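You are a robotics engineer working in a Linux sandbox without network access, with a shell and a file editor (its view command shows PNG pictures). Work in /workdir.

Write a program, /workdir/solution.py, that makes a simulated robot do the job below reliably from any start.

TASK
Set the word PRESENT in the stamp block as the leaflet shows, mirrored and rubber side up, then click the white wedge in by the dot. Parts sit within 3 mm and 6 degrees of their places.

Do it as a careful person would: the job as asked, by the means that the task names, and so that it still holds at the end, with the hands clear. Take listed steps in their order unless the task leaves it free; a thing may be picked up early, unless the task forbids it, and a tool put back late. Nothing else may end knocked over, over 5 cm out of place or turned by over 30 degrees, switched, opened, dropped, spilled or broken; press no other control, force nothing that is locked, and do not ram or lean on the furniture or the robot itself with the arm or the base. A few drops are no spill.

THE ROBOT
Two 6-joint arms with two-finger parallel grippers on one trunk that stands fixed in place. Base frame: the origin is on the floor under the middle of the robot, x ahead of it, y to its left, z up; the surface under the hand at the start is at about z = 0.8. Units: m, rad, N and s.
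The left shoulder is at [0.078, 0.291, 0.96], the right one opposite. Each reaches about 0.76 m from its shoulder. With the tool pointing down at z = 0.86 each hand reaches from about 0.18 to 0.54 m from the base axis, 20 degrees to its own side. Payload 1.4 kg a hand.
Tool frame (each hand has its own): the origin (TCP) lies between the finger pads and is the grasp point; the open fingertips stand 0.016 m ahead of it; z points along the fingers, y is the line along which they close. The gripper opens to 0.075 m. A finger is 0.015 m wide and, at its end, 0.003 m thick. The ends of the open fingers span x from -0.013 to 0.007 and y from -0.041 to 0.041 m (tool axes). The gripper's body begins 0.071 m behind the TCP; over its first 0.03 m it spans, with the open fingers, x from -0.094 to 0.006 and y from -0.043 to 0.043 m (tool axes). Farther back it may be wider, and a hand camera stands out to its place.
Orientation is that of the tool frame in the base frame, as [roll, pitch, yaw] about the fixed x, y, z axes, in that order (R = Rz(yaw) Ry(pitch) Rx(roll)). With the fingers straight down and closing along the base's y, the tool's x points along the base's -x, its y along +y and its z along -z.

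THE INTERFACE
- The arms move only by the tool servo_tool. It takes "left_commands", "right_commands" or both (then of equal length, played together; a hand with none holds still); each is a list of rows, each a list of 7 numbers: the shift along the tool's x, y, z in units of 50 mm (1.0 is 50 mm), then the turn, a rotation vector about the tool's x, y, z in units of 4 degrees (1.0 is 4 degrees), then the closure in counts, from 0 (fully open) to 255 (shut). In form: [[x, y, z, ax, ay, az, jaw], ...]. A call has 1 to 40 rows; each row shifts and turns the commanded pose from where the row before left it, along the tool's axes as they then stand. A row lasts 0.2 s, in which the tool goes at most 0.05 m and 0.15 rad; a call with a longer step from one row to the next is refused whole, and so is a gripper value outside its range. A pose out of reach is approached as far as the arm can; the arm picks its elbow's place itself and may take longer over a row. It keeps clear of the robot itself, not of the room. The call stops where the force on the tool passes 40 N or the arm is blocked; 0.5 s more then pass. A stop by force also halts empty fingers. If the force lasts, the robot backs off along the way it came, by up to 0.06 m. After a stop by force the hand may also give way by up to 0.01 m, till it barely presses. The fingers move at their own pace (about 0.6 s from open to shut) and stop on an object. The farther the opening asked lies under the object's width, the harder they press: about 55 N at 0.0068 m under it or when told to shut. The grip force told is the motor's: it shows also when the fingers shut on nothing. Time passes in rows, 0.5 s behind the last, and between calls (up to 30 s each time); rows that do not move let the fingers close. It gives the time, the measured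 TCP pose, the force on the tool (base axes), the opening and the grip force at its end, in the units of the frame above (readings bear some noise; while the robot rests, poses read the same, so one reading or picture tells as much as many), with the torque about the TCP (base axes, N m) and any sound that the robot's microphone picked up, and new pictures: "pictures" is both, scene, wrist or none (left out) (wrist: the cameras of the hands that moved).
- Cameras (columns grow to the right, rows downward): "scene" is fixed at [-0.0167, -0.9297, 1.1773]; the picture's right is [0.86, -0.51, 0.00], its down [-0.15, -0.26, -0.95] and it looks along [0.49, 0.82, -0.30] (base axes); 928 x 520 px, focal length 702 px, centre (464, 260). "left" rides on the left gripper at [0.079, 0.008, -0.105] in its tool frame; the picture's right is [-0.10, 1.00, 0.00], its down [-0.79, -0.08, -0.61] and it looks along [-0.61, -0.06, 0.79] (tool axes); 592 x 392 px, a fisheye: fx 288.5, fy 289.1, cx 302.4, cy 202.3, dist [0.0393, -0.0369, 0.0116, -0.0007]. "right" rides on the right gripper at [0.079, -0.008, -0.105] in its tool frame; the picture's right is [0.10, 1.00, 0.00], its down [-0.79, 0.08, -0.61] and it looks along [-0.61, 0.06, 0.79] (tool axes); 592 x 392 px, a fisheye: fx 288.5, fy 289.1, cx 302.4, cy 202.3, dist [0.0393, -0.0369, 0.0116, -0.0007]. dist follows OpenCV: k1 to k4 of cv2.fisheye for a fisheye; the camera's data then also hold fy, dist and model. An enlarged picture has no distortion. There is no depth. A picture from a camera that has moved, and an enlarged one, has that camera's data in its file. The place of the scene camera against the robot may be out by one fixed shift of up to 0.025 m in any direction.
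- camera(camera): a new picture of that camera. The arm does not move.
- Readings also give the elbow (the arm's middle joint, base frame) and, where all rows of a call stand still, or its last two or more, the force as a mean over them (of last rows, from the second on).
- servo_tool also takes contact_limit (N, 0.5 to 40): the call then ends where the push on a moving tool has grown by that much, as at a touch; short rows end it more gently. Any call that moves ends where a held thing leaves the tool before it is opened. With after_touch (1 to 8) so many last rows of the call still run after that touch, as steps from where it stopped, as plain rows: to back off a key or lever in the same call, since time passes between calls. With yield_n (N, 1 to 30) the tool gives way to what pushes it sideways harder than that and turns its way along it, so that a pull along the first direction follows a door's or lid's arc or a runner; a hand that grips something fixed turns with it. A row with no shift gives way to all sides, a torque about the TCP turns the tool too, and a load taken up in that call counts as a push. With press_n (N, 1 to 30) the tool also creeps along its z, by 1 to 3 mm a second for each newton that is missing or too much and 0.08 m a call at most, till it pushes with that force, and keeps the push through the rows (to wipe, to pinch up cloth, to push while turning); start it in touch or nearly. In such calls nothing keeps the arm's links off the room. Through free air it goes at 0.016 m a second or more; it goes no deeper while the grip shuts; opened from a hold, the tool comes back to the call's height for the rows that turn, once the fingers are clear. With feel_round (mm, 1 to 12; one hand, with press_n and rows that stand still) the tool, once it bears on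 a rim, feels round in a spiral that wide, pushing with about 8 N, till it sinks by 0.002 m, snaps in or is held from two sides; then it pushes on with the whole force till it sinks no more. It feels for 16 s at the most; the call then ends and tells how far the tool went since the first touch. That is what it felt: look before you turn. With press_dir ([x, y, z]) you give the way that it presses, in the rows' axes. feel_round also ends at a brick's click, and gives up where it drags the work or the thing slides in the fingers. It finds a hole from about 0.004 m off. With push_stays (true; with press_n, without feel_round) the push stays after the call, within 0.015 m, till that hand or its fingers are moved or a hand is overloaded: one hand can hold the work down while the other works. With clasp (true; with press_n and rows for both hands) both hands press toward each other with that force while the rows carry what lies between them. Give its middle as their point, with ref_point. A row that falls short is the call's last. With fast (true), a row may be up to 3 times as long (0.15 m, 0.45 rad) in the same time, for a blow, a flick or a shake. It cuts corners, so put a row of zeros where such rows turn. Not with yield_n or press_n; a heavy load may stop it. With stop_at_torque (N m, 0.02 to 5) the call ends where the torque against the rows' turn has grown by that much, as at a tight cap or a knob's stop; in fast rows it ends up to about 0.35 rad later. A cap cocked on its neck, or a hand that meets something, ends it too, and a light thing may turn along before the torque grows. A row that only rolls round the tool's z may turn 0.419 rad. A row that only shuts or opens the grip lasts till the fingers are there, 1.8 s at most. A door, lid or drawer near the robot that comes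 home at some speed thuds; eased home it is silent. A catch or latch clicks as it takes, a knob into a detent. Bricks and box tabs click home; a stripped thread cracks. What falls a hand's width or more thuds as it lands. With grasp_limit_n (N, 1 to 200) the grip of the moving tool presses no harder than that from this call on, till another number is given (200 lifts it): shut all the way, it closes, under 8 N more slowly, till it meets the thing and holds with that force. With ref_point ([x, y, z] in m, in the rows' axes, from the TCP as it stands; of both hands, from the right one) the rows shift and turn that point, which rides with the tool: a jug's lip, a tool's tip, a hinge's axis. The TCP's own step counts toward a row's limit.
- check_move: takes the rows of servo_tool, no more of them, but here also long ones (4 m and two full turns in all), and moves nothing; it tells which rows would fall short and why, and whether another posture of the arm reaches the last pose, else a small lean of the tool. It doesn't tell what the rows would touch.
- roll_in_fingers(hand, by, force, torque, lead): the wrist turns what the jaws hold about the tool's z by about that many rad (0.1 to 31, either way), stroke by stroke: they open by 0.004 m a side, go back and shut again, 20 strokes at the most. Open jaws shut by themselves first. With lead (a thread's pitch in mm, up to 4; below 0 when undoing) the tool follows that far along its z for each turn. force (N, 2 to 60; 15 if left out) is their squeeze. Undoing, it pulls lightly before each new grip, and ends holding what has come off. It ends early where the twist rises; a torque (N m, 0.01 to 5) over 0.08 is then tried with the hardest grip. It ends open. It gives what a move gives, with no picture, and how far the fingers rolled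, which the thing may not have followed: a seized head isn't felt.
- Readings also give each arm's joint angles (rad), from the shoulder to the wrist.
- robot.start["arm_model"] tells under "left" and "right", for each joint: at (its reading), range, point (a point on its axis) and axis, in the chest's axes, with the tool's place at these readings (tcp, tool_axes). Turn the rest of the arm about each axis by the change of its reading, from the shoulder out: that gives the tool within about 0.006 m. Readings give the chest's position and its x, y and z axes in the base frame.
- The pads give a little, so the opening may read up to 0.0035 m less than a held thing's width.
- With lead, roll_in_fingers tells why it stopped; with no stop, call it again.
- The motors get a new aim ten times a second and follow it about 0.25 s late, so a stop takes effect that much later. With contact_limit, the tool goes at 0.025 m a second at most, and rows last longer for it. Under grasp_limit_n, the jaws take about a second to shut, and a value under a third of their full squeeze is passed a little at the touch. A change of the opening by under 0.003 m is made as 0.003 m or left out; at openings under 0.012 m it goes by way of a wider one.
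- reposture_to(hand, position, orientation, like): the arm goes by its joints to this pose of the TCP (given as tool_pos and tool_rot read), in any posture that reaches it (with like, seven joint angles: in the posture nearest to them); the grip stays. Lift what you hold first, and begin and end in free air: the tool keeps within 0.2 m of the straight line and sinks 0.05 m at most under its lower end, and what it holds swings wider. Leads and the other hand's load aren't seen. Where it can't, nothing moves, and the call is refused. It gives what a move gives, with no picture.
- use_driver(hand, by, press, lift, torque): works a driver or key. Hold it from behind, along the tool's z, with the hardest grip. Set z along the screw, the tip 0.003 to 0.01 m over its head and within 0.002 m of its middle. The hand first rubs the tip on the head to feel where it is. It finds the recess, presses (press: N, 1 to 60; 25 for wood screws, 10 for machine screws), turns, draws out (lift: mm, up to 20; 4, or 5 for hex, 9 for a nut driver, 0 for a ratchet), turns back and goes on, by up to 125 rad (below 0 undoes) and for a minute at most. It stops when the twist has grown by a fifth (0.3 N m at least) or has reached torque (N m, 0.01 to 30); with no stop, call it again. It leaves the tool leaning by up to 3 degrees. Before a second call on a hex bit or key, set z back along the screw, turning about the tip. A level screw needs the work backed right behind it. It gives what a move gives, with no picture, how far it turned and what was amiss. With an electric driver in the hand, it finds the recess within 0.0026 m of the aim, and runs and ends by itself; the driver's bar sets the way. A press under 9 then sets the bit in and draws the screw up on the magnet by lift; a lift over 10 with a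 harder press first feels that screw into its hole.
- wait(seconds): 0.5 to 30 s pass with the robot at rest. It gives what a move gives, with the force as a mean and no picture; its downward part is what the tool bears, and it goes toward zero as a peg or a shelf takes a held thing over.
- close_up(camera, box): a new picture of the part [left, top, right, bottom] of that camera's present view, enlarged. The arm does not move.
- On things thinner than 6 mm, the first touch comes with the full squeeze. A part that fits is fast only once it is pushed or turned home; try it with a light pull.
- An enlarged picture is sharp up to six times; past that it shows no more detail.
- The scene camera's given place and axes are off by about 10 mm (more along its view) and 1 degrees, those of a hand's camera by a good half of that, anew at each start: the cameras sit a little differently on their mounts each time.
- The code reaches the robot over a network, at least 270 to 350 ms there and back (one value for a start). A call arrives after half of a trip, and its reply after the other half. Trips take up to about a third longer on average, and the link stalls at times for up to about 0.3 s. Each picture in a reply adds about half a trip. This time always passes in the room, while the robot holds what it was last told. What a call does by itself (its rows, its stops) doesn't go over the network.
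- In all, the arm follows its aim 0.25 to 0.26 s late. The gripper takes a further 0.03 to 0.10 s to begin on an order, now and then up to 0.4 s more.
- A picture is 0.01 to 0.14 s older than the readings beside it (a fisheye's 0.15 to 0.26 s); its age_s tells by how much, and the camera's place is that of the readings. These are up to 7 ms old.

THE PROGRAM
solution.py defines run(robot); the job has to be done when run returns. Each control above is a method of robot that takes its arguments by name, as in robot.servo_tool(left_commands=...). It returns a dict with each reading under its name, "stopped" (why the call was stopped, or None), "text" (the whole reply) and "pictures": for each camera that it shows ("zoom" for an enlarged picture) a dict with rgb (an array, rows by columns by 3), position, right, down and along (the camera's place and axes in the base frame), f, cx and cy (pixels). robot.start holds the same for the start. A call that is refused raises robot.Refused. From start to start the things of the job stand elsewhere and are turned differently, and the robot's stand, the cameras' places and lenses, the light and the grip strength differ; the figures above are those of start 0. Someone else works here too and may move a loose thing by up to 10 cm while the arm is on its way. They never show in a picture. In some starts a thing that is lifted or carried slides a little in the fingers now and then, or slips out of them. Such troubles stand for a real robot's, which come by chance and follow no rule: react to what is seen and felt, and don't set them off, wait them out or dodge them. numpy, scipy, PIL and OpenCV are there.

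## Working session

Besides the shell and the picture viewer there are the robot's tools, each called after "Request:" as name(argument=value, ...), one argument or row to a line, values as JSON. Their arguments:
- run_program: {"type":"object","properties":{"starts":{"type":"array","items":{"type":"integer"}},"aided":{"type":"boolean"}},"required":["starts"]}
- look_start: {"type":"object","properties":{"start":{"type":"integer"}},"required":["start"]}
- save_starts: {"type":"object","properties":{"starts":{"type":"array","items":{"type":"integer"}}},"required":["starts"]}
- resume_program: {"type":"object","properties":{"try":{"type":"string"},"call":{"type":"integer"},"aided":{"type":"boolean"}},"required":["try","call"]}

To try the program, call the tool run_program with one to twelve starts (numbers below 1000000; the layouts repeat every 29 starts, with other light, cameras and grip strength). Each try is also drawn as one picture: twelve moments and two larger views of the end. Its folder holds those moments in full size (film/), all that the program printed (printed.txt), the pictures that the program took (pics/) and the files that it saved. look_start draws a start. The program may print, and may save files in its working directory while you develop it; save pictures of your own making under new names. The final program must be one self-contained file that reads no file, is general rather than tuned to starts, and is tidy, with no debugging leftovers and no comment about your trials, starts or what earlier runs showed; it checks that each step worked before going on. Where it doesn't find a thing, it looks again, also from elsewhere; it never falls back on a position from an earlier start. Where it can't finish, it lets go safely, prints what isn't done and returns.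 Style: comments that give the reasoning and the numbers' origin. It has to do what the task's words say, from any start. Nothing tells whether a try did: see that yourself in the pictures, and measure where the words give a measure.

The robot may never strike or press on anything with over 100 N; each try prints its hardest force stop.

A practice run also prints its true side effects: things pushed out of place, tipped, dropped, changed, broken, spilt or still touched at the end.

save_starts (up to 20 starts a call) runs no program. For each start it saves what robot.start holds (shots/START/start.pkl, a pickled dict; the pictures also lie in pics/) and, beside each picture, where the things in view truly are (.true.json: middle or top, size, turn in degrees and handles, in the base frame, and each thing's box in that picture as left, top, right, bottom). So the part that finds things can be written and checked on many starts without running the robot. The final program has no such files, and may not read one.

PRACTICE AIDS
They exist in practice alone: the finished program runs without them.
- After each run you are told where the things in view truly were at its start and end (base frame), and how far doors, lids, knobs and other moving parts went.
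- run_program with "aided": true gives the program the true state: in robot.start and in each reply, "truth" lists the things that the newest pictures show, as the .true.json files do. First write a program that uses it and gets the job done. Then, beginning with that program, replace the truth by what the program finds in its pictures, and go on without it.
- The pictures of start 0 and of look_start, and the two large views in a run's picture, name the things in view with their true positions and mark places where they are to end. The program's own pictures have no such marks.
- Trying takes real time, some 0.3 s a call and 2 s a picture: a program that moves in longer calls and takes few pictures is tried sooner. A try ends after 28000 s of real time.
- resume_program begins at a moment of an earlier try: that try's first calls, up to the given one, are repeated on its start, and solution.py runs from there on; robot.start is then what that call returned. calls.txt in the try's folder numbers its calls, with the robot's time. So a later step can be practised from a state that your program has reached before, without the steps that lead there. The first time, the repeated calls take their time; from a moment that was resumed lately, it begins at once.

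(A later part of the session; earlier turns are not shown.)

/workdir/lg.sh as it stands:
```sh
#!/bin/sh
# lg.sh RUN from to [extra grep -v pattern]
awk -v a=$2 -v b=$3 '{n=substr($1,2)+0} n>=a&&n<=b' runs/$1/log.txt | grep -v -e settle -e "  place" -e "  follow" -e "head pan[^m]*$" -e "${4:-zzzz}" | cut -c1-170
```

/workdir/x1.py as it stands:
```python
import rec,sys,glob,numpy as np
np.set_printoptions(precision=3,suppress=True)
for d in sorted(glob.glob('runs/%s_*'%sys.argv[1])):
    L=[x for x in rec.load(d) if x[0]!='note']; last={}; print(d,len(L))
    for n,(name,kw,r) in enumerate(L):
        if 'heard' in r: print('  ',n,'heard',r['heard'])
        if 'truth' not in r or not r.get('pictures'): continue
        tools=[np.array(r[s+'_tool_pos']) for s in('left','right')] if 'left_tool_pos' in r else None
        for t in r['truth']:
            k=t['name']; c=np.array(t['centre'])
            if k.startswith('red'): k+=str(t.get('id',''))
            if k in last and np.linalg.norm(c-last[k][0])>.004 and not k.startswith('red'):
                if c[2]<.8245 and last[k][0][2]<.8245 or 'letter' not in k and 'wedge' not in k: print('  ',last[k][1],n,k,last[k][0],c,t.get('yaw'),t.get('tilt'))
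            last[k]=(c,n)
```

Request:
run_program(
  starts=[123,151,139,128,129,130,132,133,134,135,136,137],
  aided=true,
)

```text
start 123: the program ran to its end; ended at 862 s after 486 calls; force stops 0; side effects: none; picture: runs/024_start123/film.png
truly, at the start (base frame, m): orange letter stamp middle [0.497, -0.273, 0.821], turned -112.0 degrees; blue letter stamp middle [0.532, -0.362, 0.81], turned -102.0 degrees; red letter stamp middle [0.456, -0.158, 0.821], turned -51.0 degrees; green letter stamp middle [0.393, -0.319, 0.811], turned -78.0 degrees; red letter stamp middle [0.543, 0.135, 0.812], turned -16.0 degrees; yellow letter stamp middle [0.432, -0.016, 0.821], turned -171.0 degrees; teal letter stamp middle [0.505, 0.023, 0.821], turned 72.0 degrees; locking wedge middle [0.644, -0.26, 0.809], turned 12.0 degrees; stamp leaflet middle [0.512, -0.629, 0.933], turned -90.0 degrees; purple letter stamp middle [0.465, 0.08, 0.821], turned -78.0 degrees
truly, at the end (base frame, m): orange letter stamp middle [0.556, -0.05, 0.835], turned -90.0 degrees; blue letter stamp middle [0.556, -0.069, 0.835], turned -90.0 degrees; red letter stamp middle [0.555, -0.088, 0.835], turned -90.0 degrees; green letter stamp middle [0.556, -0.103, 0.835], turned -90.0 degrees; red letter stamp middle [0.555, -0.119, 0.835], turned -90.0 degrees; yellow letter stamp middle [0.555, -0.136, 0.835], turned -90.0 degrees; teal letter stamp middle [0.555, -0.154, 0.835], turned -90.0 degrees; locking wedge middle [0.555, -0.171, 0.833], turned -90.0 degrees; pink letter stamp middle [0.463, -0.11, 0.821], turned -95.0 degrees; purple letter stamp middle [0.465, 0.08, 0.821], turned -78.0 degrees; type board middle [0.525, -0.11, 0.808],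 turned -90.0 degrees; stamp leaflet middle [0.512, -0.629, 0.933], turned -90.0 degrees; stamp block middle [0.555, -0.11, 0.821], turned -90.0 degrees
truly, parts that move: journal cover turns from 0 (shut) to 180 (open) degrees: 180 at the start, 180 to 180 on the way, 180 at the end
[486 862]   follow [-3. -3. -4.  2. -2. -9.] [ 1. -2.  1. -1. -4.  2.] True True
real 1809 s, cpu 138 s, 400 MB

start 151: the program ran to its end; ended at 2001 s after 1075 calls; force stops 0; side effects: none; picture: runs/024_start151/film.png
truly, at the start (base frame, m): orange letter stamp middle [0.498, -0.18, 0.821], turned 68.0 degrees; blue letter stamp middle [0.613, -0.271, 0.821], turned -151.0 degrees; red letter stamp middle [0.424, -0.1, 0.821], turned 136.0 degrees; green letter stamp middle [0.423, -0.284, 0.821], turned 75.0 degrees; red letter stamp middle [0.543, 0.138, 0.821], turned 57.0 degrees; yellow letter stamp middle [0.47, 0.001, 0.821], turned -130.0 degrees; teal letter stamp middle [0.507, 0.099, 0.821], turned 152.0 degrees; locking wedge middle [0.572, -0.212, 0.816], turned -32.0 degrees; stamp leaflet middle [0.501, -0.543, 0.933], turned -95.0 degrees; purple letter stamp middle [0.465, 0.13, 0.821], turned -78.0 degrees; pink letter stamp middle [0.463, -0.06, 0.821], turned -95.0 degrees
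truly, at the end (base frame, m): orange letter stamp middle [0.555, 0.0, 0.835], turned -90.0 degrees; blue letter stamp middle [0.555, -0.02, 0.835], turned 89.0 degrees; red letter stamp middle [0.442, -0.14, 0.821], turned -61.0 degrees; green letter stamp middle [0.451, -0.153, 0.821], turned -61.0 degrees; red letter stamp middle [0.543, 0.138, 0.821], turned 57.0 degrees; yellow letter stamp middle [0.47, 0.001, 0.821], turned -130.0 degrees; teal letter stamp middle [0.507, 0.099, 0.821], turned 152.0 degrees; locking wedge middle [0.572, -0.212, 0.816], turned -32.0 degrees; stamp block middle [0.555, -0.059, 0.821], turned -90.0 degrees; type board middle [0.525, -0.06, 0.808], turned -90.0 degrees; pink letter stamp middle [0.463, -0.06, 0.821], turned -95.0 degrees; purple letter stamp middle [0.465, 0.13, 0.821], turned -78.0 degrees; gesso jar middle [0.738, 0.072, 0.843], turned -90.0 degrees; gesso jar lid middle [0.688, 0.152, 0.807], turned -90.0 degrees; pen cap middle [0.777, 0.139, 0.807], turned 92.0 degrees; felt pen cap middle [0.716, -0.27, 0.806], turned -6.0 degrees
n follow
    self.send([*commands[1:-1], *self.between(*commands[-2:], 0.008), commands[-1]])
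    ~~~~~~~~~^^^^^^^^^^^^^^^^^^^^^^^^^^^^^^^^^^^^^^^^^^^^^^^^^^^^^^^^^^^^^^^^^^^^^^^
  File "solution.py", line 1225, in send
    self.read(self.robot.servo_tool(**{f"{self.side}_commands": self.rows(batch)}, **options))
              ~~~~~~~~~~~~~~~~~~~~~^^^^^^^^^^^^^^^^^^^^^^^^^^^^^^^^^^^^^^^^^^^^^^^^^^^^^^^^^^
  File "/workdir/rec.py", line 37, in g
    if NOW[1]>LIMIT[0]: raise RuntimeError('dev time limit')
                        ^^^^^^^^^^^^^^^^^^^^^^^^^^^^^^^^^^^^
RuntimeError: dev time limit

RuntimeError: dev time limit
real 3692 s, cpu 418 s, 378 MB

start 139: the program ran to its end; ended at 948 s after 511 calls; force stops 0; side effects: none; picture: runs/024_start139/film.png
truly, at the start (base frame, m): orange letter stamp middle [0.509, -0.204, 0.821], turned 40.0 degrees; blue letter stamp middle [0.538, -0.252, 0.821], turned -155.0 degrees; red letter stamp middle [0.464, -0.118, 0.821], turned 123.0 degrees; green letter stamp middle [0.43, -0.238, 0.821], turned -8.0 degrees; red letter stamp middle [0.607, 0.133, 0.821], turned -89.0 degrees; yellow letter stamp middle [0.445, -0.023, 0.821], turned 102.0 degrees; teal letter stamp middle [0.511, 0.109, 0.821], turned -136.0 degrees; locking wedge middle [0.561, -0.207, 0.816], turned 175.0 degrees; purple letter stamp middle [0.465, 0.13, 0.821], turned -78.0 degrees; stamp leaflet middle [0.532, -0.548, 0.933], turned -91.0 degrees; pink letter stamp middle [0.463, -0.06, 0.821], turned -95.0 degrees; type board middle [0.525, -0.06, 0.808], turned -90.0 degrees; stamp block middle [0.555, -0.06, 0.821], turned -90.0 degrees
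truly, at the end (base frame, m): orange letter stamp middle [0.555, 0.0, 0.835], turned -90.0 degrees; blue letter stamp middle [0.555, -0.019, 0.835], turned 90.0 degrees; red letter stamp middle [0.555, -0.038, 0.835], turned -90.0 degrees; green letter stamp middle [0.555, -0.053, 0.835], turned -90.0 degrees; red letter stamp middle [0.555, -0.069, 0.835], turned -90.0 degrees; yellow letter stamp middle [0.555, -0.086, 0.835], turned -90.0 degrees; teal letter stamp middle [0.555, -0.104, 0.835], turned -90.0 degrees; locking wedge middle [0.555, -0.121, 0.833], turned -90.0 degrees; purple letter stamp middle [0.465, 0.13, 0.821], turned -78.0 degrees; stamp leaflet middle [0.532, -0.548, 0.933], turned -91.0 degrees; pink letter stamp middle [0.463, -0.06, 0.821], turned -95.0 degrees
[511 948]   follow [  5. -10.   2.   3.  -3.   4.] [-1. -0.  4. -1. -0. -2.] True True
real 1814 s, cpu 110 s, 371 MB

start 128: the program ran to its end; ended at 654 s after 386 calls; force stops 0; side effects: none; picture: runs/024_start128/film.png
truly, at the start (base frame, m): orange letter stamp middle [0.452, -0.054, 0.821], turned 179.0 degrees; blue letter stamp middle [0.512, -0.083, 0.821], turned -124.0 degrees; red letter stamp middle [0.375, 0.022, 0.821], turned -11.0 degrees; green letter stamp middle [0.344, -0.154, 0.812], turned -98.0 degrees; red letter stamp middle [0.487, 0.233, 0.821], turned -73.0 degrees; yellow letter stamp middle [0.292, 0.163, 0.809], turned -15.0 degrees; teal letter stamp middle [0.393, 0.215, 0.821], turned -159.0 degrees; locking wedge middle [0.518, -0.024, 0.816], turned -38.0 degrees; stamp leaflet middle [0.427, -0.404, 0.933], turned -97.0 degrees; purple letter stamp middle [0.365, 0.28, 0.821], turned -78.0 degrees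; pink letter stamp middle [0.363, 0.09, 0.821], turned -95.0 degrees; type board middle [0.425, 0.09, 0.808], turned -90.0 degrees; stamp block middle [0.455, 0.09, 0.821], turned -90.0 degrees; felt pen middle [0.609, -0.173, 0.806], turned -6.0 degrees; crumpled paper towel middle [0.633, -0.409, 0.818], its own corners [[0.614, -0.377, 0.804], [0.605, -0.425, 0.809], [0.67, -0.419, 0.804], [0.673, -0.389, 0.824]], 41% lying open; gesso jar lid middle [0.588, 0.302, 0.807], turned -90.0 degrees
truly, at the end (base frame, m): orange letter stamp middle [0.455, 0.15, 0.835], turned -90.0 degrees; blue letter stamp middle [0.455, 0.131, 0.835], turned 90.0 degrees; red letter stamp middle [0.455, 0.112, 0.835], turned -90.0 degrees; green letter stamp middle [0.455, 0.097, 0.835], turned -90.0 degrees; red letter stamp middle [0.455, 0.081, 0.835], turned -90.0 degrees; yellow letter stamp middle [0.455, 0.064, 0.835], turned -91.0 degrees; teal letter stamp middle [0.455, 0.045, 0.835], turned -91.0 degrees; locking wedge middle [0.455, 0.029, 0.833], turned 90.0 degrees; stamp leaflet middle [0.427, -0.404, 0.933], turned -97.0 degrees; purple letter stamp middle [0.365, 0.28, 0.821], turned -78.0 degrees; pink letter stamp middle [0.363, 0.09, 0.821], turned -95.0 degrees; type board middle [0.425, 0.09, 0.808], turned -90.0 degrees; stamp block middle [0.455, 0.09, 0.821], turned -90.0 degrees; gesso jar lid middle [0.588, 0.302, 0.807], turned -90.0 degrees; round brush middle [0.39, -0.685, 0.804], turned 95.0 degrees
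[386 654]   follow [  4. -11.   6.  -2.  -7.   2.] [-3. -4.  8. -8.  0. -5.] True True
real 1452 s, cpu 91 s, 365 MB

start 129: the program ran to its end; ended at 574 s after 356 calls; force stops 0; side effects: none; picture: runs/024_start129/film.png
truly, at the start (base frame, m): orange letter stamp middle [0.404, -0.179, 0.821], turned -177.0 degrees; blue letter stamp middle [0.448, -0.256, 0.821], turned -4.0 degrees; red letter stamp middle [0.333, -0.121, 0.821], turned 62.0 degrees; green letter stamp middle [0.321, -0.232, 0.821], turned -166.0 degrees; red letter stamp middle [0.45, 0.166, 0.821], turned 104.0 degrees; yellow letter stamp middle [0.385, -0.004, 0.821], turned 144.0 degrees; teal letter stamp middle [0.401, 0.044, 0.821], turned 130.0 degrees; locking wedge middle [0.513, -0.166, 0.816], turned 122.0 degrees; stamp leaflet middle [0.41, -0.518, 0.933], turned -90.0 degrees; purple letter stamp middle [0.365, 0.13, 0.821], turned -78.0 degrees; gesso jar lid middle [0.588, 0.152, 0.807], turned -90.0 degrees; pink letter stamp middle [0.363, -0.06, 0.821], turned -95.0 degrees; index card middle [0.55, 0.56, 0.801], turned -88.0 degrees; spare spray head middle [0.665, 0.17, 0.808], turned -94.0 degrees; butterfly tissue middle [0.675, 0.225, 0.801], its own corners [[0.579, 0.295, 0.8], [0.674, 0.102, 0.8], [0.756, 0.15, 0.806], [0.758, 0.295, 0.8]], 100% lying open; type board middle [0.425, -0.06, 0.808], turned -90.0 degrees
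truly, at the end (base frame, m): orange letter stamp middle [0.455, 0.0, 0.835], turned -90.0 degrees; blue letter stamp middle [0.455, -0.019, 0.835], turned 90.0 degrees; red letter stamp middle [0.455, -0.038, 0.835], turned -90.0 degrees; green letter stamp middle [0.455, -0.053, 0.835], turned -90.0 degrees; red letter stamp middle [0.455, -0.069, 0.835], turned -90.0 degrees; yellow letter stamp middle [0.455, -0.086, 0.835], turned -90.0 degrees; teal letter stamp middle [0.455, -0.104, 0.835], turned -90.0 degrees; locking wedge middle [0.455, -0.121, 0.833], turned -90.0 degrees; stamp leaflet middle [0.41, -0.518, 0.933], turned -90.0 degrees; purple letter stamp middle [0.365, 0.13, 0.821], turned -78.0 degrees; pink letter stamp middle [0.363, -0.06, 0.821], turned -95.0 degrees; type board middle [0.425, -0.06, 0.808], turned -90.0 degrees; stamp block middle [0.455, -0.059, 0.821], turned -90.0 degrees; felt pen middle [0.609, -0.323, 0.806], turned -6.0 degrees; felt pen cap middle [0.616, -0.27, 0.806], turned -6.0 degrees
[356 574]   follow [  6. -16.   4.  -6.   2.   8.] [-4. -3.  1. -1.  1. -4.] True True
real 1335 s, cpu 90 s, 365 MB

start 130: the program ran to its end; ended at 549 s after 338 calls; force stops 0; side effects: none; picture: runs/024_start130/film.png
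truly, at the start (base frame, m): orange letter stamp middle [0.391, -0.051, 0.821], turned -50.0 degrees; blue letter stamp middle [0.519, -0.114, 0.821], turned 78.0 degrees; red letter stamp middle [0.337, 0.062, 0.821], turned -90.0 degrees; green letter stamp middle [0.365, -0.1, 0.821], turned -100.0 degrees; red letter stamp middle [0.494, 0.335, 0.812], turned 119.0 degrees; yellow letter stamp middle [0.336, 0.18, 0.821], turned -64.0 degrees; teal letter stamp middle [0.392, 0.242, 0.821], turned 8.0 degrees; locking wedge middle [0.436, -0.036, 0.816], turned 104.0 degrees; stamp leaflet middle [0.458, -0.378, 0.933], turned -89.0 degrees; purple letter stamp middle [0.365, 0.28, 0.821], turned -78.0 degrees; pink letter stamp middle [0.363, 0.09, 0.821], turned -95.0 degrees; type board middle [0.425, 0.09, 0.808], turned -90.0 degrees; stamp block middle [0.455, 0.09, 0.821], turned -90.0 degrees; felt pen middle [0.609, -0.173, 0.806], turned -6.0 degrees; crumpled paper towel middle [0.633, -0.409, 0.818], its own corners [[0.614, -0.377, 0.804], [0.605, -0.425, 0.809], [0.67, -0.419, 0.804], [0.673, -0.389, 0.824]], 41% lying open; felt pen cap middle [0.616, -0.12, 0.806], turned -6.0 degrees
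truly, at the end (base frame, m): orange letter stamp middle [0.454, 0.15, 0.835], turned -90.0 degrees; blue letter stamp middle [0.454, 0.131, 0.835], turned 90.0 degrees; red letter stamp middle [0.455, 0.112, 0.835], turned -90.0 degrees; green letter stamp middle [0.455, 0.097, 0.835], turned -90.0 degrees; red letter stamp middle [0.455, 0.081, 0.835], turned -90.0 degrees; yellow letter stamp middle [0.455, 0.064, 0.835], turned -90.0 degrees; teal letter stamp middle [0.455, 0.046, 0.835], turned -90.0 degrees; locking wedge middle [0.455, 0.029, 0.833], turned 90.0 degrees; purple letter stamp middle [0.365, 0.28, 0.821], turned -78.0 degrees; stamp leaflet middle [0.458, -0.378, 0.933], turned -89.0 degrees; pink letter stamp middle [0.363, 0.09, 0.821], turned -95.0 degrees; type board middle [0.425, 0.09, 0.808], turned -90.0 degrees; stamp block middle [0.455, 0.091, 0.821], turned -90.0 degrees; gesso jar lid middle [0.588, 0.302, 0.807], turned -90.0 degrees
[338 549]   follow [ 0. -6. -3.  5. -6. -3.] [-1. -2. -7.  6. -1. -0.] True True
real 1218 s, cpu 83 s, 365 MB

start 132: the program ran to its end; ended at 624 s after 394 calls; force stops 0; side effects: none; picture: runs/024_start132/film.png
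truly, at the start (base frame, m): orange letter stamp middle [0.47, -0.245, 0.821], turned -82.0 degrees; blue letter stamp middle [0.487, -0.299, 0.821], turned 121.0 degrees; red letter stamp middle [0.447, -0.202, 0.821], turned 142.0 degrees; green letter stamp middle [0.395, -0.353, 0.812], turned -54.0 degrees; red letter stamp middle [0.536, 0.091, 0.821], turned -56.0 degrees; yellow letter stamp middle [0.375, 0.007, 0.821], turned 5.0 degrees; teal letter stamp middle [0.469, 0.052, 0.821], turned -95.0 degrees; locking wedge middle [0.571, -0.277, 0.816], turned -168.0 degrees; stamp leaflet middle [0.474, -0.624, 0.933], turned -91.0 degrees; purple letter stamp middle [0.415, 0.08, 0.821], turned -78.0 degrees; index card middle [0.6, 0.51, 0.801], turned -88.0 degrees; gesso jar lid middle [0.638, 0.102, 0.807], turned -90.0 degrees
truly, at the end (base frame, m): orange letter stamp middle [0.505, -0.05, 0.835], turned -90.0 degrees; blue letter stamp middle [0.506, -0.069, 0.835], turned 90.0 degrees; red letter stamp middle [0.506, -0.088, 0.835], turned -90.0 degrees; green letter stamp middle [0.506, -0.103, 0.835], turned -90.0 degrees; red letter stamp middle [0.506, -0.119, 0.835], turned -90.0 degrees; yellow letter stamp middle [0.506, -0.136, 0.835], turned -90.0 degrees; teal letter stamp middle [0.506, -0.154, 0.835], turned -90.0 degrees; locking wedge middle [0.506, -0.171, 0.833], turned -90.0 degrees; pink letter stamp middle [0.413, -0.11, 0.821], turned -95.0 degrees; purple letter stamp middle [0.415, 0.08, 0.821], turned -78.0 degrees; type board middle [0.475, -0.11, 0.808], turned -90.0 degrees; stamp leaflet middle [0.474, -0.624, 0.933], turned -91.0 degrees; stamp block middle [0.506, -0.109, 0.821], turned -90.0 degrees
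truly, parts that move: journal cover turns from 0 (shut) to 180 (open) degrees: 180 at the start, 180 to 180 on the way, 180 at the end
[394 624]   follow [ -0. -15.   1.  -8.  -0.  -1.] [ 2. -5.  6. -7. -0.  4.] True True
real 1414 s, cpu 101 s, 365 MB

start 133: the program ran to its end; ended at 639 s after 371 calls; force stops 0; side effects: none; picture: runs/024_start133/film.png
truly, at the start (base frame, m): orange letter stamp middle [0.475, -0.175, 0.821], turned 140.0 degrees; blue letter stamp middle [0.595, -0.265, 0.816], turned 139.0 degrees; red letter stamp middle [0.381, -0.119, 0.821], turned -56.0 degrees; green letter stamp middle [0.453, -0.303, 0.812], turned 88.0 degrees; red letter stamp middle [0.491, 0.129, 0.821], turned -100.0 degrees; yellow letter stamp middle [0.357, 0.054, 0.812], turned 160.0 degrees; teal letter stamp middle [0.47, 0.075, 0.821], turned -97.0 degrees; locking wedge middle [0.589, -0.225, 0.812], turned -1.0 degrees; purple letter stamp middle [0.415, 0.13, 0.821], turned -78.0 degrees; stamp leaflet middle [0.505, -0.544, 0.933], turned -93.0 degrees; gesso jar lid middle [0.638, 0.152, 0.807], turned -90.0 degrees; pink letter stamp middle [0.413, -0.06, 0.821], turned -95.0 degrees
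truly, at the end (base frame, m): orange letter stamp middle [0.505, 0.0, 0.835], turned -90.0 degrees; blue letter stamp middle [0.505, -0.019, 0.835], turned -90.0 degrees; red letter stamp middle [0.505, -0.038, 0.835], turned -90.0 degrees; green letter stamp middle [0.505, -0.053, 0.835], turned -90.0 degrees; red letter stamp middle [0.505, -0.069, 0.835], turned -90.0 degrees; yellow letter stamp middle [0.505, -0.086, 0.835], turned -90.0 degrees; teal letter stamp middle [0.505, -0.104, 0.835], turned -90.0 degrees; locking wedge middle [0.505, -0.121, 0.833], turned -91.0 degrees; purple letter stamp middle [0.415, 0.13, 0.821], turned -78.0 degrees; stamp leaflet middle [0.505, -0.544, 0.933], turned -93.0 degrees; pink letter stamp middle [0.413, -0.06, 0.821], turned -95.0 degrees; type board middle [0.475, -0.06, 0.808], turned -90.0 degrees; stamp block middle [0.505, -0.059, 0.821], turned -90.0 degrees
truly, parts that move: journal cover turns from 0 (shut) to 180 (open) degrees: 180 at the start, 180 to 180 on the way, 180 at the end
[371 638]   follow [ -1. -17.   8.  -6.   4.  -1.] [ -0. -11.   6.  -3.   1.   0.] True True
real 1367 s, cpu 103 s, 397 MB

start 134: the program ran to its end; ended at 757 s after 430 calls; force stops 0; side effects: none; picture: runs/024_start134/film.png
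truly, at the start (base frame, m): orange letter stamp middle [0.487, -0.1, 0.821], turned 93.0 degrees; blue letter stamp middle [0.572, -0.172, 0.821], turned -84.0 degrees; red letter stamp middle [0.443, -0.038, 0.821], turned -20.0 degrees; green letter stamp middle [0.451, -0.18, 0.821], turned -146.0 degrees; red letter stamp middle [0.552, 0.23, 0.821], turned -160.0 degrees; yellow letter stamp middle [0.428, 0.113, 0.821], turned 151.0 degrees; teal letter stamp middle [0.493, 0.161, 0.821], turned 36.0 degrees; locking wedge middle [0.575, -0.059, 0.816], turned -15.0 degrees; stamp leaflet middle [0.493, -0.423, 0.933], turned -93.0 degrees; purple letter stamp middle [0.415, 0.23, 0.821], turned -78.0 degrees; pink letter stamp middle [0.413, 0.04, 0.821], turned -95.0 degrees; type board middle [0.475, 0.04, 0.808], turned -90.0 degrees; stamp block middle [0.505, 0.04, 0.821], turned -90.0 degrees; felt pen middle [0.659, -0.223, 0.806], turned -6.0 degrees; felt pen cap middle [0.666, -0.17, 0.806], turned -6.0 degrees; crumpled paper towel middle [0.683, -0.459, 0.818], its own corners [[0.664, -0.427, 0.804], [0.655, -0.475, 0.809], [0.72, -0.469, 0.804], [0.723, -0.439, 0.824]], 41% lying open
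truly, at the end (base frame, m): orange letter stamp middle [0.505, 0.1, 0.835], turned -90.0 degrees; blue letter stamp middle [0.506, 0.081, 0.835], turned 90.0 degrees; red letter stamp middle [0.505, 0.062, 0.835], turned -90.0 degrees; green letter stamp middle [0.505, 0.047, 0.835], turned -90.0 degrees; red letter stamp middle [0.505, 0.031, 0.835], turned -90.0 degrees; yellow letter stamp middle [0.505, 0.014, 0.835], turned -90.0 degrees; teal letter stamp middle [0.505, -0.004, 0.835], turned -90.0 degrees; locking wedge middle [0.505, -0.021, 0.833], turned -90.0 degrees; purple letter stamp middle [0.415, 0.23, 0.821], turned -78.0 degrees; stamp leaflet middle [0.493, -0.423, 0.933], turned -93.0 degrees; pink letter stamp middle [0.413, 0.04, 0.821], turned -95.0 degrees; type board middle [0.475, 0.04, 0.808], turned -90.0 degrees; stamp block middle [0.505, 0.04, 0.821], turned -90.0 degrees
[430 756]   follow [  2. -14.   2.  -1.   2.   4.] [ 2. -6. -1.  1. -2.  2.] True True
real 1551 s, cpu 103 s, 365 MB

start 135: the program ran to its end; ended at 848 s after 509 calls; force stops 0; side effects: none; picture: runs/024_start135/film.png
truly, at the start (base frame, m): orange letter stamp middle [0.435, -0.139, 0.821], turned 41.0 degrees; blue letter stamp middle [0.49, -0.261, 0.81], turned -31.0 degrees; red letter stamp middle [0.393, -0.086, 0.821], turned 12.0 degrees; green letter stamp middle [0.306, -0.238, 0.812], turned -13.0 degrees; red letter stamp middle [0.488, 0.202, 0.821], turned 111.0 degrees; yellow letter stamp middle [0.388, 0.031, 0.821], turned 171.0 degrees; teal letter stamp middle [0.437, 0.112, 0.821], turned -2.0 degrees; locking wedge middle [0.513, -0.15, 0.816], turned -139.0 degrees; purple letter stamp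 middle [0.365, 0.18, 0.821], turned -78.0 degrees; pink letter stamp middle [0.363, -0.01, 0.821], turned -95.0 degrees; type board middle [0.425, -0.01, 0.808], turned -90.0 degrees; stamp block middle [0.455, -0.01, 0.821], turned -90.0 degrees; gesso jar lid middle [0.588, 0.202, 0.807], turned -90.0 degrees; gesso jar middle [0.638, 0.122, 0.843], turned -90.0 degrees; felt pen cap middle [0.616, -0.22, 0.806], turned -6.0 degrees
truly, at the end (base frame, m): orange letter stamp middle [0.456, 0.05, 0.835], turned -90.0 degrees; blue letter stamp middle [0.456, 0.031, 0.835], turned -90.0 degrees; red letter stamp middle [0.456, 0.012, 0.835], turned -90.0 degrees; green letter stamp middle [0.455, -0.003, 0.835], turned -90.0 degrees; red letter stamp middle [0.455, -0.019, 0.835], turned -90.0 degrees; yellow letter stamp middle [0.455, -0.036, 0.835], turned -90.0 degrees; teal letter stamp middle [0.455, -0.054, 0.835], turned -90.0 degrees; locking wedge middle [0.455, -0.071, 0.833], turned -91.0 degrees; purple letter stamp middle [0.365, 0.18, 0.821], turned -78.0 degrees; stamp leaflet middle [0.44, -0.519, 0.933], turned -93.0 degrees; pink letter stamp middle [0.363, -0.01, 0.821], turned -95.0 degrees; felt pen middle [0.609, -0.273, 0.806], turned -6.0 degrees; gesso jar lid middle [0.588, 0.202, 0.807], turned -90.0 degrees; type board middle [0.425, -0.01, 0.808], turned -90.0 degrees; stamp block middle [0.455, -0.009, 0.821], turned -90.0 degrees
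[509 848]   follow [-8. -9.  7. -6.  4. -7.] [ -3. -11.  20.  -9.  -5.   6.] True True
real 1790 s, cpu 149 s, 365 MB

start 136: the program ran to its end; ended at 704 s after 431 calls; force stops 0; side effects: none; picture: runs/024_start136/film.png
truly, at the start (base frame, m): orange letter stamp middle [0.445, -0.183, 0.821], turned -27.0 degrees; blue letter stamp middle [0.54, -0.268, 0.811], turned 20.0 degrees; red letter stamp middle [0.328, -0.07, 0.821], turned 37.0 degrees; green letter stamp middle [0.381, -0.266, 0.807], turned -46.0 degrees; red letter stamp middle [0.498, 0.18, 0.821], turned -132.0 degrees; yellow letter stamp middle [0.395, 0.058, 0.821], turned 107.0 degrees; teal letter stamp middle [0.439, 0.125, 0.821], turned -127.0 degrees; locking wedge middle [0.506, -0.115, 0.816], turned -13.0 degrees; stamp leaflet middle [0.401, -0.524, 0.933], turned -93.0 degrees; purple letter stamp middle [0.365, 0.18, 0.821], turned -78.0 degrees; pink letter stamp middle [0.363, -0.01, 0.821], turned -95.0 degrees; type board middle [0.425, -0.01, 0.808], turned -90.0 degrees; stamp block middle [0.455, -0.01, 0.821], turned -90.0 degrees; gesso jar lid middle [0.588, 0.202, 0.807], turned -90.0 degrees; gesso jar middle [0.638, 0.122, 0.843], turned -90.0 degrees; round brush middle [0.39, -0.785, 0.804], turned 95.0 degrees
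truly, at the end (base frame, m): orange letter stamp middle [0.455, 0.05, 0.835], turned -90.0 degrees; blue letter stamp middle [0.455, 0.03, 0.835], turned 90.0 degrees; red letter stamp middle [0.455, 0.012, 0.835], turned -90.0 degrees; green letter stamp middle [0.455, -0.004, 0.835], turned -90.0 degrees; red letter stamp middle [0.455, -0.019, 0.835], turned -90.0 degrees; yellow letter stamp middle [0.454, -0.037, 0.835], turned -90.0 degrees; teal letter stamp middle [0.455, -0.055, 0.835], turned -90.0 degrees; locking wedge middle [0.455, -0.071, 0.833], turned -89.0 degrees; purple letter stamp middle [0.365, 0.18, 0.821], turned -78.0 degrees; stamp leaflet middle [0.401, -0.524, 0.933], turned -93.0 degrees; pink letter stamp middle [0.363, -0.01, 0.821], turned -95.0 degrees; type board middle [0.425, -0.01, 0.808], turned -90.0 degrees; felt pen middle [0.609, -0.273, 0.806], turned -6.0 degrees; gesso jar lid middle [0.588, 0.202, 0.807], turned -90.0 degrees; stamp block middle [0.455, -0.01, 0.821], turned -90.0 degrees
[431 704]   follow [ -8.  -2. -11.   5.   0.  -4.] [  3.   5. -11.   5.  -1.   4.] True True
real 1510 s, cpu 113 s, 365 MB

start 137: the program ran to its end; ended at 736 s after 443 calls; force stops 0; side effects: none; picture: runs/024_start137/film.png
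truly, at the start (base frame, m): orange letter stamp middle [0.382, -0.089, 0.821], turned -169.0 degrees; blue letter stamp middle [0.504, -0.214, 0.821], turned 119.0 degrees; red letter stamp middle [0.299, -0.05, 0.808], turned -170.0 degrees; green letter stamp middle [0.344, -0.215, 0.821], turned -2.0 degrees; red letter stamp middle [0.459, 0.218, 0.821], turned -64.0 degrees; yellow letter stamp middle [0.339, 0.08, 0.821], turned -141.0 degrees; teal letter stamp middle [0.419, 0.114, 0.821], turned -26.0 degrees; locking wedge middle [0.538, -0.139, 0.812], turned 6.0 degrees; felt pen middle [0.609, -0.273, 0.806], turned -6.0 degrees; felt pen cap middle [0.616, -0.22, 0.806], turned -6.0 degrees; bottom masking tape strip middle [0.709, -0.283, 0.81], its own corners [[0.697, -0.191, 0.81], [0.699, -0.375, 0.81], [0.722, -0.375, 0.81], [0.719, -0.191, 0.81]], 100% lying open; stamp leaflet middle [0.402, -0.501, 0.933], turned -81.0 degrees; purple letter stamp middle [0.365, 0.18, 0.821], turned -78.0 degrees; crumpled paper towel middle [0.633, -0.509, 0.818], its own corners [[0.614, -0.477, 0.804], [0.605, -0.525, 0.809], [0.67, -0.519, 0.804], [0.673, -0.489, 0.824]], 41% lying open; pink letter stamp middle [0.363, -0.01, 0.821], turned -95.0 degrees; stamp block middle [0.455, -0.01, 0.821], turned -90.0 degrees
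truly, at the end (base frame, m): orange letter stamp middle [0.454, 0.05, 0.835], turned -90.0 degrees; blue letter stamp middle [0.454, 0.031, 0.835], turned -90.0 degrees; red letter stamp middle [0.454, 0.012, 0.835], turned -90.0 degrees; green letter stamp middle [0.454, -0.003, 0.835], turned -90.0 degrees; red letter stamp middle [0.455, -0.019, 0.835], turned -90.0 degrees; yellow letter stamp middle [0.454, -0.036, 0.835], turned -90.0 degrees; teal letter stamp middle [0.454, -0.054, 0.835], turned -90.0 degrees; locking wedge middle [0.455, -0.071, 0.833], turned -90.0 degrees; stamp leaflet middle [0.402, -0.501, 0.933], turned -81.0 degrees; purple letter stamp middle [0.365, 0.18, 0.821], turned -78.0 degrees; pink letter stamp middle [0.363, -0.01, 0.821], turned -95.0 degrees; type board middle [0.425, -0.01, 0.808], turned -90.0 degrees; felt pen middle [0.609, -0.273, 0.806], turned -6.0 degrees; stamp block middle [0.455, -0.009, 0.821], turned -90.0 degrees; gesso jar lid middle [0.588, 0.202, 0.807], turned -90.0 degrees
[443 736]   follow [ -5. -11.   2.  -3.   4.  -2.] [ 2. -2. -1. -0. -2.  3.] True True
real 1582 s, cpu 130 s, 389 MB
```

```bash
cd /workdir; grep "SETBACK\|BUG\|RECOVER" runs/024_start*/log.txt | cut -c1-150; python3 x1.py 024 2>&1 | grep -v heard | cut -c1-140
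```

```text
runs/024_start123/log.txt:[242 446] SETBACK the S has come down on something
runs/024_start128/log.txt:[79 146] SETBACK the N is not as it was
runs/024_start135/log.txt:[316 542] SETBACK the left arm stopped: stopped in row 14 (left hand): the held thing left the tool; the commanded pose is n
runs/024_start137/log.txt:[108 195] SETBACK the hand no longer fits where it was to go
runs/024_start137/log.txt:[120 228] SETBACK the hand no longer fits where it was to go
runs/024_start151/log.txt:[282 527] SETBACK no camera can be brought to see that place
runs/024_start151/log.txt:[696 1296] SETBACK no camera can be brought to see that place
runs/024_start151/log.txt:[795 1482] SETBACK no camera can be brought to see that place
runs/024_start123 487
runs/024_start128 387
   75 78 blue letter stamp [ 0.345 -0.08   0.821] [ 0.442 -0.058  0.821] -150.0 0
runs/024_start129 357
runs/024_start130 339
runs/024_start132 395
   51 53 blue letter stamp [ 0.487 -0.299  0.821] [ 0.55  -0.307  0.821] 125.0 0
runs/024_start133 372
   51 56 blue letter stamp [ 0.595 -0.265  0.816] [ 0.607 -0.279  0.81 ] 133.0 90
runs/024_start134 431
runs/024_start135 510
runs/024_start136 432
runs/024_start137 444
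runs/024_start139 512
runs/024_start151 1076
```

```bash
cd /workdir && ./lg.sh 024_start151 0 420 | grep -v "adopt\|check " | cut -c1-150 | head -150
```

```text
[19 32] leaflet [-0.055 -0.473] 0.4625320417376635
[22 39] leaflet [-0.055 -0.473] 1.0345200678108326
[25 53]   gone E [-0.183 -0.02  -0.021]
[25 53]   gone L [-0.139  0.029 -0.012]
[30 62]   gone T [-0.096 -0.129 -0.012]
[38 75] inspect T right 0.87 rival 0.75 (-56.8 -119.5 -12.1) yaw 68 tilt 0 ERR [ 0.2  0.5 -0.1] dyaw -0 ttilt 0 
[38 75] plan T 3.01 right [1. 0. 0.] tilt 15 [ 0.008  0.018 30.   ]
[47 91] grip T 16.9 of 18.0 57.8
[50 93] load T 0.89 [-0.   0.3  0. ] -1.0 (-57.6 -121.1 15.1) yaw 68 tilt 1 ERR [ 0.4 -0.1  0.1] dyaw -0 ttilt 1 
[50 93] destination 3.01 False (-110.0 -160.0 -12.0) yaw 90 tilt 0 tilt 15
[53 96] load T 0.89 [-0.  0.  0.] -1.0 (-108.9 -160.6 9.0) yaw 90 tilt 0 ERR [1.1 0.4 0. ] dyaw 1 ttilt 1 
[59 105] inspect T right 0.90 rival 0.78 (-109.8 -161.6 -12.2) yaw 89 tilt 0 ERR [ 0.2  0.4 -0.2] dyaw 0 ttilt 0 
[59 105] plan T 1.09 right [0. 1. 0.] tilt -35 [-0.025  0.    30.   ]
[69 122] grip T 20.9 of 22.0 58.0
[72 124] load T 0.78 [0.  0.1 0. ] 0.0 (-110.7 -161.5 15.9) yaw 90 tilt 0 ERR [-0.7  0.5  2.9] dyaw 1 ttilt 0 
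[72 124] destination -0.18 True (0.0 52.6 5.0) yaw -90 tilt 0 tilt -35
[75 133] load T 0.81 [-0. -0.  0.] 4.0 (3.6 53.1 37.6) yaw -90 tilt 1 ERR [-0.4 -0.9  1.6] dyaw 0 ttilt 0 
[77 138] beside [1.3 0.5 5.8] [-0.1, 0.4, 1.8]
[79 138] load T 0.82 [ 0. -0.  0.] 4.0 (1.9 52.6 18.3) yaw -90 tilt 0 ERR [-0.1 -0.4  1.3] dyaw -0 ttilt 1 
[80 141] down [3.  4.4 1. ] [0. 0. 0.] [ 1.2 -0.9  0.3] [3.4, 0.4, 5.3]
[84 145] load T 0.83 [0. 0. 0.] 4.0 (0.3 50.7 5.8) yaw -90 tilt 0 ERR [ 0.3 -0.3  1.8] dyaw 0 ttilt 1 
[84 145] down [ 0.3 -1.9 -6.2] [-1.1 -1.6  0. ] [ 0.  -0.2  0.1] [-0.8, -0.7, 0.8]
[85 148] slid 0.004 lag 2.2 z -7.0 [-2.1, -2.2, 1.1]
[86 150] slid 0.007 lag 4.8 z -7.2 [2.6, -1.8, 1.2]
[89 153]   gone P [-0.077  0.205 -0.012]
[90 153] seat T 0.93 expected 0.93 True (0.6 59.1 3.0) yaw -90 tilt 0 ERR [-0.4 -0.9  1. ] dyaw -0 ttilt 0 
[93 164] inspect N right 0.90 rival 0.75 (59.6 -216.0 -11.9) yaw 30 tilt 0 ERR [ 1.6 -5.   0.1] dyaw -179 ttilt 0 
[96 168] inspect N right 0.85 rival 0.58 (57.7 -212.1 -11.2) yaw -151 tilt 5 ERR [-0.3 -1.1  0.8] dyaw 0 ttilt 0 
[96 168] plan N 2.68 right [1. 0. 0.] tilt -15 [-0.115 -0.064 30.   ]
[106 184] grip N 20.0 of 21.0 57.6
[109 186] load N 0.70 [-0.6  0.2 -1.1] -57.0 (59.2 -211.8 27.5) yaw -150 tilt 1 ERR [ 0.2 -0.8  1.5] dyaw -0 ttilt 1 
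[109 186] destination 2.67 False (-110.0 -160.0 -12.0) yaw 120 tilt 0 tilt -13
[112 195] load N 0.73 [-0.  0. -0.] -1.0 (-109.5 -158.8 9.5) yaw 120 tilt 0 ERR [-0.5  0.2 -0.5] dyaw -0 ttilt 1 
[118 204] inspect N right 0.81 rival 0.46 (-108.1 -159.4 -12.2) yaw 120 tilt 0 ERR [-0.1  0.6 -0.2] dyaw -0 ttilt 0 
[118 204] plan N 0.69 right [0. 1. 0.] tilt -35 [-0.084 -0.049 30.   ]
[128 223] grip N 20.9 of 22.0 58.4
[131 225] load N 0.85 [-0.4  0.  -0. ] 2.0 (-105.5 -158.0 15.2) yaw 120 tilt 2 ERR [ 0.5 -0.   1.2] dyaw -0 ttilt 0 
[131 225] destination -0.61 True (0.0 33.1 5.0) yaw -90 tilt 0 tilt -35
[134 234] load N 0.87 [-0.  -0.1 -0. ] 6.0 (2.7 31.4 38.4) yaw -90 tilt 1 ERR [-0.3 -1.6  1.4] dyaw 0 ttilt 2 
[136 239] beside [-2.  -0.6 -2.7] [3.6, 1.2, 1.4]
[138 239] load N 0.87 [0.  0.1 0. ] 5.0 (-0.8 31.0 9.0) yaw -90 tilt 1 ERR [-0.8 -1.   1. ] dyaw -0 ttilt 1 
[141 242] load N 0.88 [ 0. -0.  0.] 4.0 (-0.2 32.9 4.0) yaw -90 tilt 0 ERR [-0.2 -1.1  1. ] dyaw 0 ttilt 1 
[141 242] down [-0.2 -0.2 -8. ] [0. 0. 0.] [0.2 0.  0. ] [1.2, -0.4, 1.4]
[142 245] slid 0.004 lag 3.9 z -8.2 [-4.2, -3.1, 0.2]
[146 248] seat N 0.96 expected 0.96 True (0.2 39.1 3.1) yaw -90 tilt 0 ERR [ 0.2 -0.9  1.1] dyaw 0 ttilt 0 
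[150 259] inspect E left 0.13 rival 0.13 (-21.9 206.9 -13.0) yaw 74 tilt 90 ERR [-9.9  8.9 -1. ] dyaw 17 ttilt 0 
[153 270]   gone E [-0.021  0.246 -0.018]
[153 270]   gone A [-0.123  0.243 -0.02 ]
[161 284] inspect E right 0.86 rival 0.75 (-127.6 -40.4 -12.2) yaw 131 tilt 0 ERR [ 0.4 -0.4 -0.2] dyaw -0 ttilt 0 
[161 284] plan E 0.36 right [0. 1. 0.] tilt -30 [-0.02  -0.018 30.   ]
[169 302] grip E 21.1 of 22.0 58.1
[172 304] load E 0.85 [-0.1  0.1 -0.1] -0.0 (-128.9 -40.9 15.9) yaw 131 tilt 1 ERR [0.1 0.1 0.9] dyaw -1 ttilt 1 
[172 304] destination -0.69 True (0.0 14.6 5.0) yaw -90 tilt 0 tilt -30
[175 314] load E 0.82 [ 0. -0. -0.] 1.0 (1.0 14.4 38.7) yaw -90 tilt 1 ERR [ 0.  -1.6  0.7] dyaw -1 ttilt 2 
[177 319] beside [-0.8 -0.3  6. ] [-2.1, 0.6, 0.7]
[179 319] load E 0.83 [ 0.  0. -0.] 1.0 (-0.4 13.8 18.8) yaw -90 tilt 0 ERR [ 0.6 -1.2  0.8] dyaw 0 ttilt 1 
[182 322] load E 0.83 [-0.  0. -0.] 1.0 (0.1 14.2 6.3) yaw -90 tilt 0 ERR [ 0.1 -0.8  0.3] dyaw -0 ttilt 1 
[182 322] down [ 0.1 -0.4 -5.7] [0. 0. 0.] [ 0.1  0.  -0.2] [-1.1, -0.7, 0.3]
[183 325] slid 0.004 lag 3.4 z -8.8 [-5.7, -3.2, 0.7]
[187 329] seat E 0.95 expected 0.95 True (0.3 20.8 3.0) yaw -90 tilt 0 ERR [ 0.3 -1.2  1. ] dyaw 1 ttilt 0 
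[190 338] inspect S right 0.84 rival 0.81 (-132.7 -225.5 -12.0) yaw 75 tilt 0 ERR [-0.7 -1.5 -0. ] dyaw -0 ttilt 0 
[193 344] inspect S right 0.82 rival 0.78 (-132.7 -225.5 -12.0) yaw 75 tilt 0 ERR [-0.7 -1.5 -0. ] dyaw -0 ttilt 0 
[196 352] inspect S right 0.83 rival 0.80 (-132.7 -225.5 -12.0) yaw 75 tilt 0 ERR [-0.7 -1.5 -0. ] dyaw -0 ttilt 0 
[198 362]   gone E [-0.009 -0.002  0.012]
[199 362] inspect E right 0.46 rival 0.42 (1.2 10.9 9.9) yaw 77 tilt 67 ERR [  1.2 -11.1   7.9] dyaw 168 ttilt 0 
[209 382] inspect E right 0.88 rival 0.80 (0.6 20.9 3.0) yaw -91 tilt 0 ERR [ 0.6 -1.1  1. ] dyaw 0 ttilt 0 
[209 382] plan E 0.93 right [0. 1. 0.] tilt -35 [ 0.012 -0.    30.   ]
[215 393] grip E 21.1 of 22.0 57.8
[218 395] load E 0.87 [0.3 0.  0.2] -0.0 (-1.5 18.9 27.4) yaw -90 tilt 0 ERR [-0.5 -1.1  1.4] dyaw -1 ttilt 0 
[221 398] load E 0.83 [ 0.1 -0.   0. ] 3.0 (-1.8 17.9 49.6) yaw -90 tilt 0 ERR [ 0.2 -1.1  1.6] dyaw -1 ttilt 0 
[225 410] load E 0.87 [-0.   0.1  0.1] -1.0 (-108.1 117.9 11.3) yaw 165 tilt 0 ERR [-0.1 -0.1  0.3] dyaw -0 ttilt 1 
[232 426] seat T 0.78 expected 0.77 False (0.3 55.2 4.6) yaw -91 tilt 17 ERR [ 1.3 -4.8  2.6] dyaw -1 ttilt 0 
[233 426] seat N 0.84 expected 0.84 True (0.1 39.8 3.0) yaw -90 tilt 0 ERR [ 1.1 -0.2  1. ] dyaw 0 ttilt 0 
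[234 426] seat E 0.39 expected 0.24 False (-4.8 26.6 10.0) yaw -179 tilt 14 ERR [106.2 -92.4  22. ] dyaw 15 ttilt 0 
[239 439] seat T 0.75 expected 0.75 True (-0.2 60.3 3.0) yaw -90 tilt 0 ERR [0.8 0.3 1. ] dyaw 0 ttilt 0 
[240 439] seat E 0.44 expected 0.27 False (-0.0 38.2 3.0) yaw -90 tilt 0 ERR [111.  -80.8  15. ] dyaw 104 ttilt 0 
[243 447] inspect E right 0.37 rival 0.36 (-2.4 37.7 5.4) yaw -180 tilt 16 ERR [108.6 -81.3  17.4] dyaw 14 ttilt 0 
[282 527] SETBACK no camera can be brought to see that place
[300 566] inspect E left 0.14 rival 0.14 (-27.2 208.3 -16.0) yaw 79 tilt 90 ERR [-15.2  10.3  -4. ] dyaw 22 ttilt 0 
[306 582] inspect E right 0.90 rival 0.79 (-110.1 119.5 -12.0) yaw 166 tilt 0 ERR [ 0.9  0.5 -0. ] dyaw 0 ttilt 0 
[306 582] plan E 0.39 right [0. 1. 0.] tilt -35 [ 0.006  0.026 30.   ]
[315 600] grip E 20.9 of 22.0 58.2
[318 602] load E 0.86 [0.1 0.2 0.1] -2.0 (-121.1 121.0 14.5) yaw 166 tilt 1 ERR [-0.1 -0.   0.5] dyaw -0 ttilt 0 
[318 602] destination -0.89 True (0.0 14.3 5.0) yaw -90 tilt 0 tilt -35
[322 614] load E 0.84 [ 0.  -0.1 -0. ] 2.0 (-1.0 12.6 37.7) yaw -90 tilt 0 ERR [ 1.  -1.4  0.7] dyaw 0 ttilt 1 
[324 619] beside [ 0.  -0.5  5.4] [-0.7, 0.9, 0.8]
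[326 619] load E 0.85 [ 0.  0. -0.] 2.0 (0.4 13.2 17.3) yaw -90 tilt 0 ERR [ 0.4 -0.8  0.3] dyaw -0 ttilt 0 
[329 623] load E 0.87 [ 0. -0. -0.] 2.0 (-0.3 12.9 5.5) yaw -90 tilt 0 ERR [ 0.7 -0.1  0.5] dyaw -0 ttilt 0 
[329 623] down [-0.2 -1.4 -6.5] [0. 0. 0.] [-0.1 -0.3 -0.1] [0.0, 0.1, 0.4]
[330 626] slid 0.004 lag 3.5 z -6.9 [-3.2, -2.2, 1.7]
[334 630] seat E 0.96 expected 0.96 True (0.4 20.2 3.1) yaw -90 tilt 0 ERR [ 0.4 -0.8  1.1] dyaw 0 ttilt 0 
[339 644] inspect S right 0.85 rival 0.83 (-131.7 -224.3 -12.1) yaw 75 tilt 0 ERR [ 0.3 -0.3 -0.1] dyaw -0 ttilt 0 
[342 648] inspect S right 0.84 rival 0.80 (-131.7 -224.3 -12.1) yaw 75 tilt 0 ERR [ 0.3 -0.3 -0.1] dyaw -0 ttilt 0 
[345 657] inspect S right 0.84 rival 0.81 (-131.7 -224.3 -12.1) yaw 75 tilt 0 ERR [ 0.3 -0.3 -0.1] dyaw -0 ttilt 0 
[348 667] inspect E right 0.85 rival 0.73 (0.8 19.7 2.9) yaw -90 tilt 7 ERR [ 0.8 -1.3  0.9] dyaw -0 ttilt 0 
[348 667] plan E 0.85 right [0. 1. 0.] tilt -33 [ 0.006 -0.    30.   ]
[355 679] grip E 20.9 of 22.0 58.2
[358 681] load E 0.88 [1.9 0.1 0.4] 213.0 (-0.3 20.7 29.2) yaw -90 tilt 5 ERR [ 0.7 -0.3  2.2] dyaw -0 ttilt 1 
[361 684] load E 0.88 [ 0.   0.  -0.1] 0.0 (-0.3 20.3 52.3) yaw -90 tilt 5 ERR [ 0.7 -0.7  2.3] dyaw -0 ttilt 1 
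[364 689] load E 0.81 [-0.1  0.  -0. ] -0.0 (-110.3 -99.0 10.4) yaw -60 tilt 0 ERR [0.7 0.  1.4] dyaw -0 ttilt 5 
[370 698] seat T 0.78 expected 0.77 False (0.2 55.4 4.2) yaw -91 tilt 17 ERR [ 1.2 -4.6  2.2] dyaw -1 ttilt 0 
[371 698] seat N 0.83 expected 0.83 True (-0.1 39.8 2.9) yaw -90 tilt 0 ERR [ 0.9 -1.2  0.9] dyaw 0 ttilt 0 
[372 698] seat E 0.38 expected 0.33 False (-2.6 39.6 2.9) yaw -180 tilt 0 ERR [   9.4 -158.4   14.9] dyaw 123 ttilt 0 
[377 711] seat T 0.76 expected 0.76 True (-0.2 60.3 3.0) yaw -90 tilt 0 ERR [0.8 0.3 1. ] dyaw 0 ttilt 0 
[378 711] seat E 0.46 expected 0.27 False (0.0 38.3 3.0) yaw -90 tilt 0 ERR [  12.  -159.7   15. ] dyaw -147 ttilt 0 
[381 719] inspect E right 0.28 rival 0.25 (-0.9 35.1 4.2) yaw -90 tilt 15 ERR [  11.1 -162.9   16.2] dyaw -147 ttilt 0 
[411 774] inspect E right 0.92 rival 0.81 (-108.8 -103.7 -12.0) yaw -61 tilt 0 ERR [ 0.2 -2.7 -0. ] dyaw -1 ttilt 0 
[414 781] inspect E right 0.88 rival 0.76 (-109.0 -101.7 -11.9) yaw -60 tilt 0 ERR [ 0.  -0.7  0.1] dyaw -0 ttilt 0 
[414 781] plan E 0.36 right [0. 1. 0.] tilt -30 [ 0.089  0.051 30.   ]
Traceback (most recent call last):
  File "/workdir/rec.py", line 52, in run
    try: fn(Rec(robot))
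         ~~^^^^^^^^^^^^
  File "solution.py", line 2275, in run
    job.persist(job.go_on, 120)
    ~~~~~~~~~~~^^^^^^^^^^^^^^^^
  File "solution.py", line 2260, in persist
    if step():
       ~~~~^^
  File "solution.py", line 2236, in go_on
    for part in self.look_over():
                ~~~~~~~~~~~~~~^^
  File "solution.py", line 2157, in look_over
    self.go_and_see(middle, 0.19, seen_from=[view.eye for view in views])
    ~~~~~~~~~~~~~~~^^^^^^^^^^^^^^^^^^^^^^^^^^^^^^^^^^^^^^^^^^^^^^^^^^^^^^
  File "solution.py", line 1774, in go_and_see
    return hand.travel(q, self.room())
           ~~~~~~~~~~~^^^^^^^^^^^^^^^^
  File "solution.py", line 1379, in travel
    return self.follow(path, step)
           ~~~~~~~~~~~^^^^^^^^^^^^
  File "solution.py", line 1271, in follow
    self.send([*commands[1:-1], *self.between(*commands[-2:], 0.008), commands[-1]])
    ~~~~~~~~~^^^^^^^^^^^^^^^^^^^^^^^^^^^^^^^^^^^^^^^^^^^^^^^^^^^^^^^^^^^^^^^^^^^^^^^
  File "solution.py", line 1225, in send
    self.read(self.robot.servo_tool(**{f"{self.side}_commands": self.rows(batch)}, **options))
              ~~~~~~~~~~~~~~~~~~~~~^^^^^^^^^^^^^^^^^^^^^^^^^^^^^^^^^^^^^^^^^^^^^^^^^^^^^^^^^^
  File "/workdir/rec.py", line 37, in g
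    if NOW[1]>LIMIT[0]: raise RuntimeError('dev time limit')
                        ^^^^^^^^^^^^^^^^^^^^^^^^^^^^^^^^^^^^
RuntimeError: dev time limit
real 3692 s, cpu 418 s, 378 MB
```

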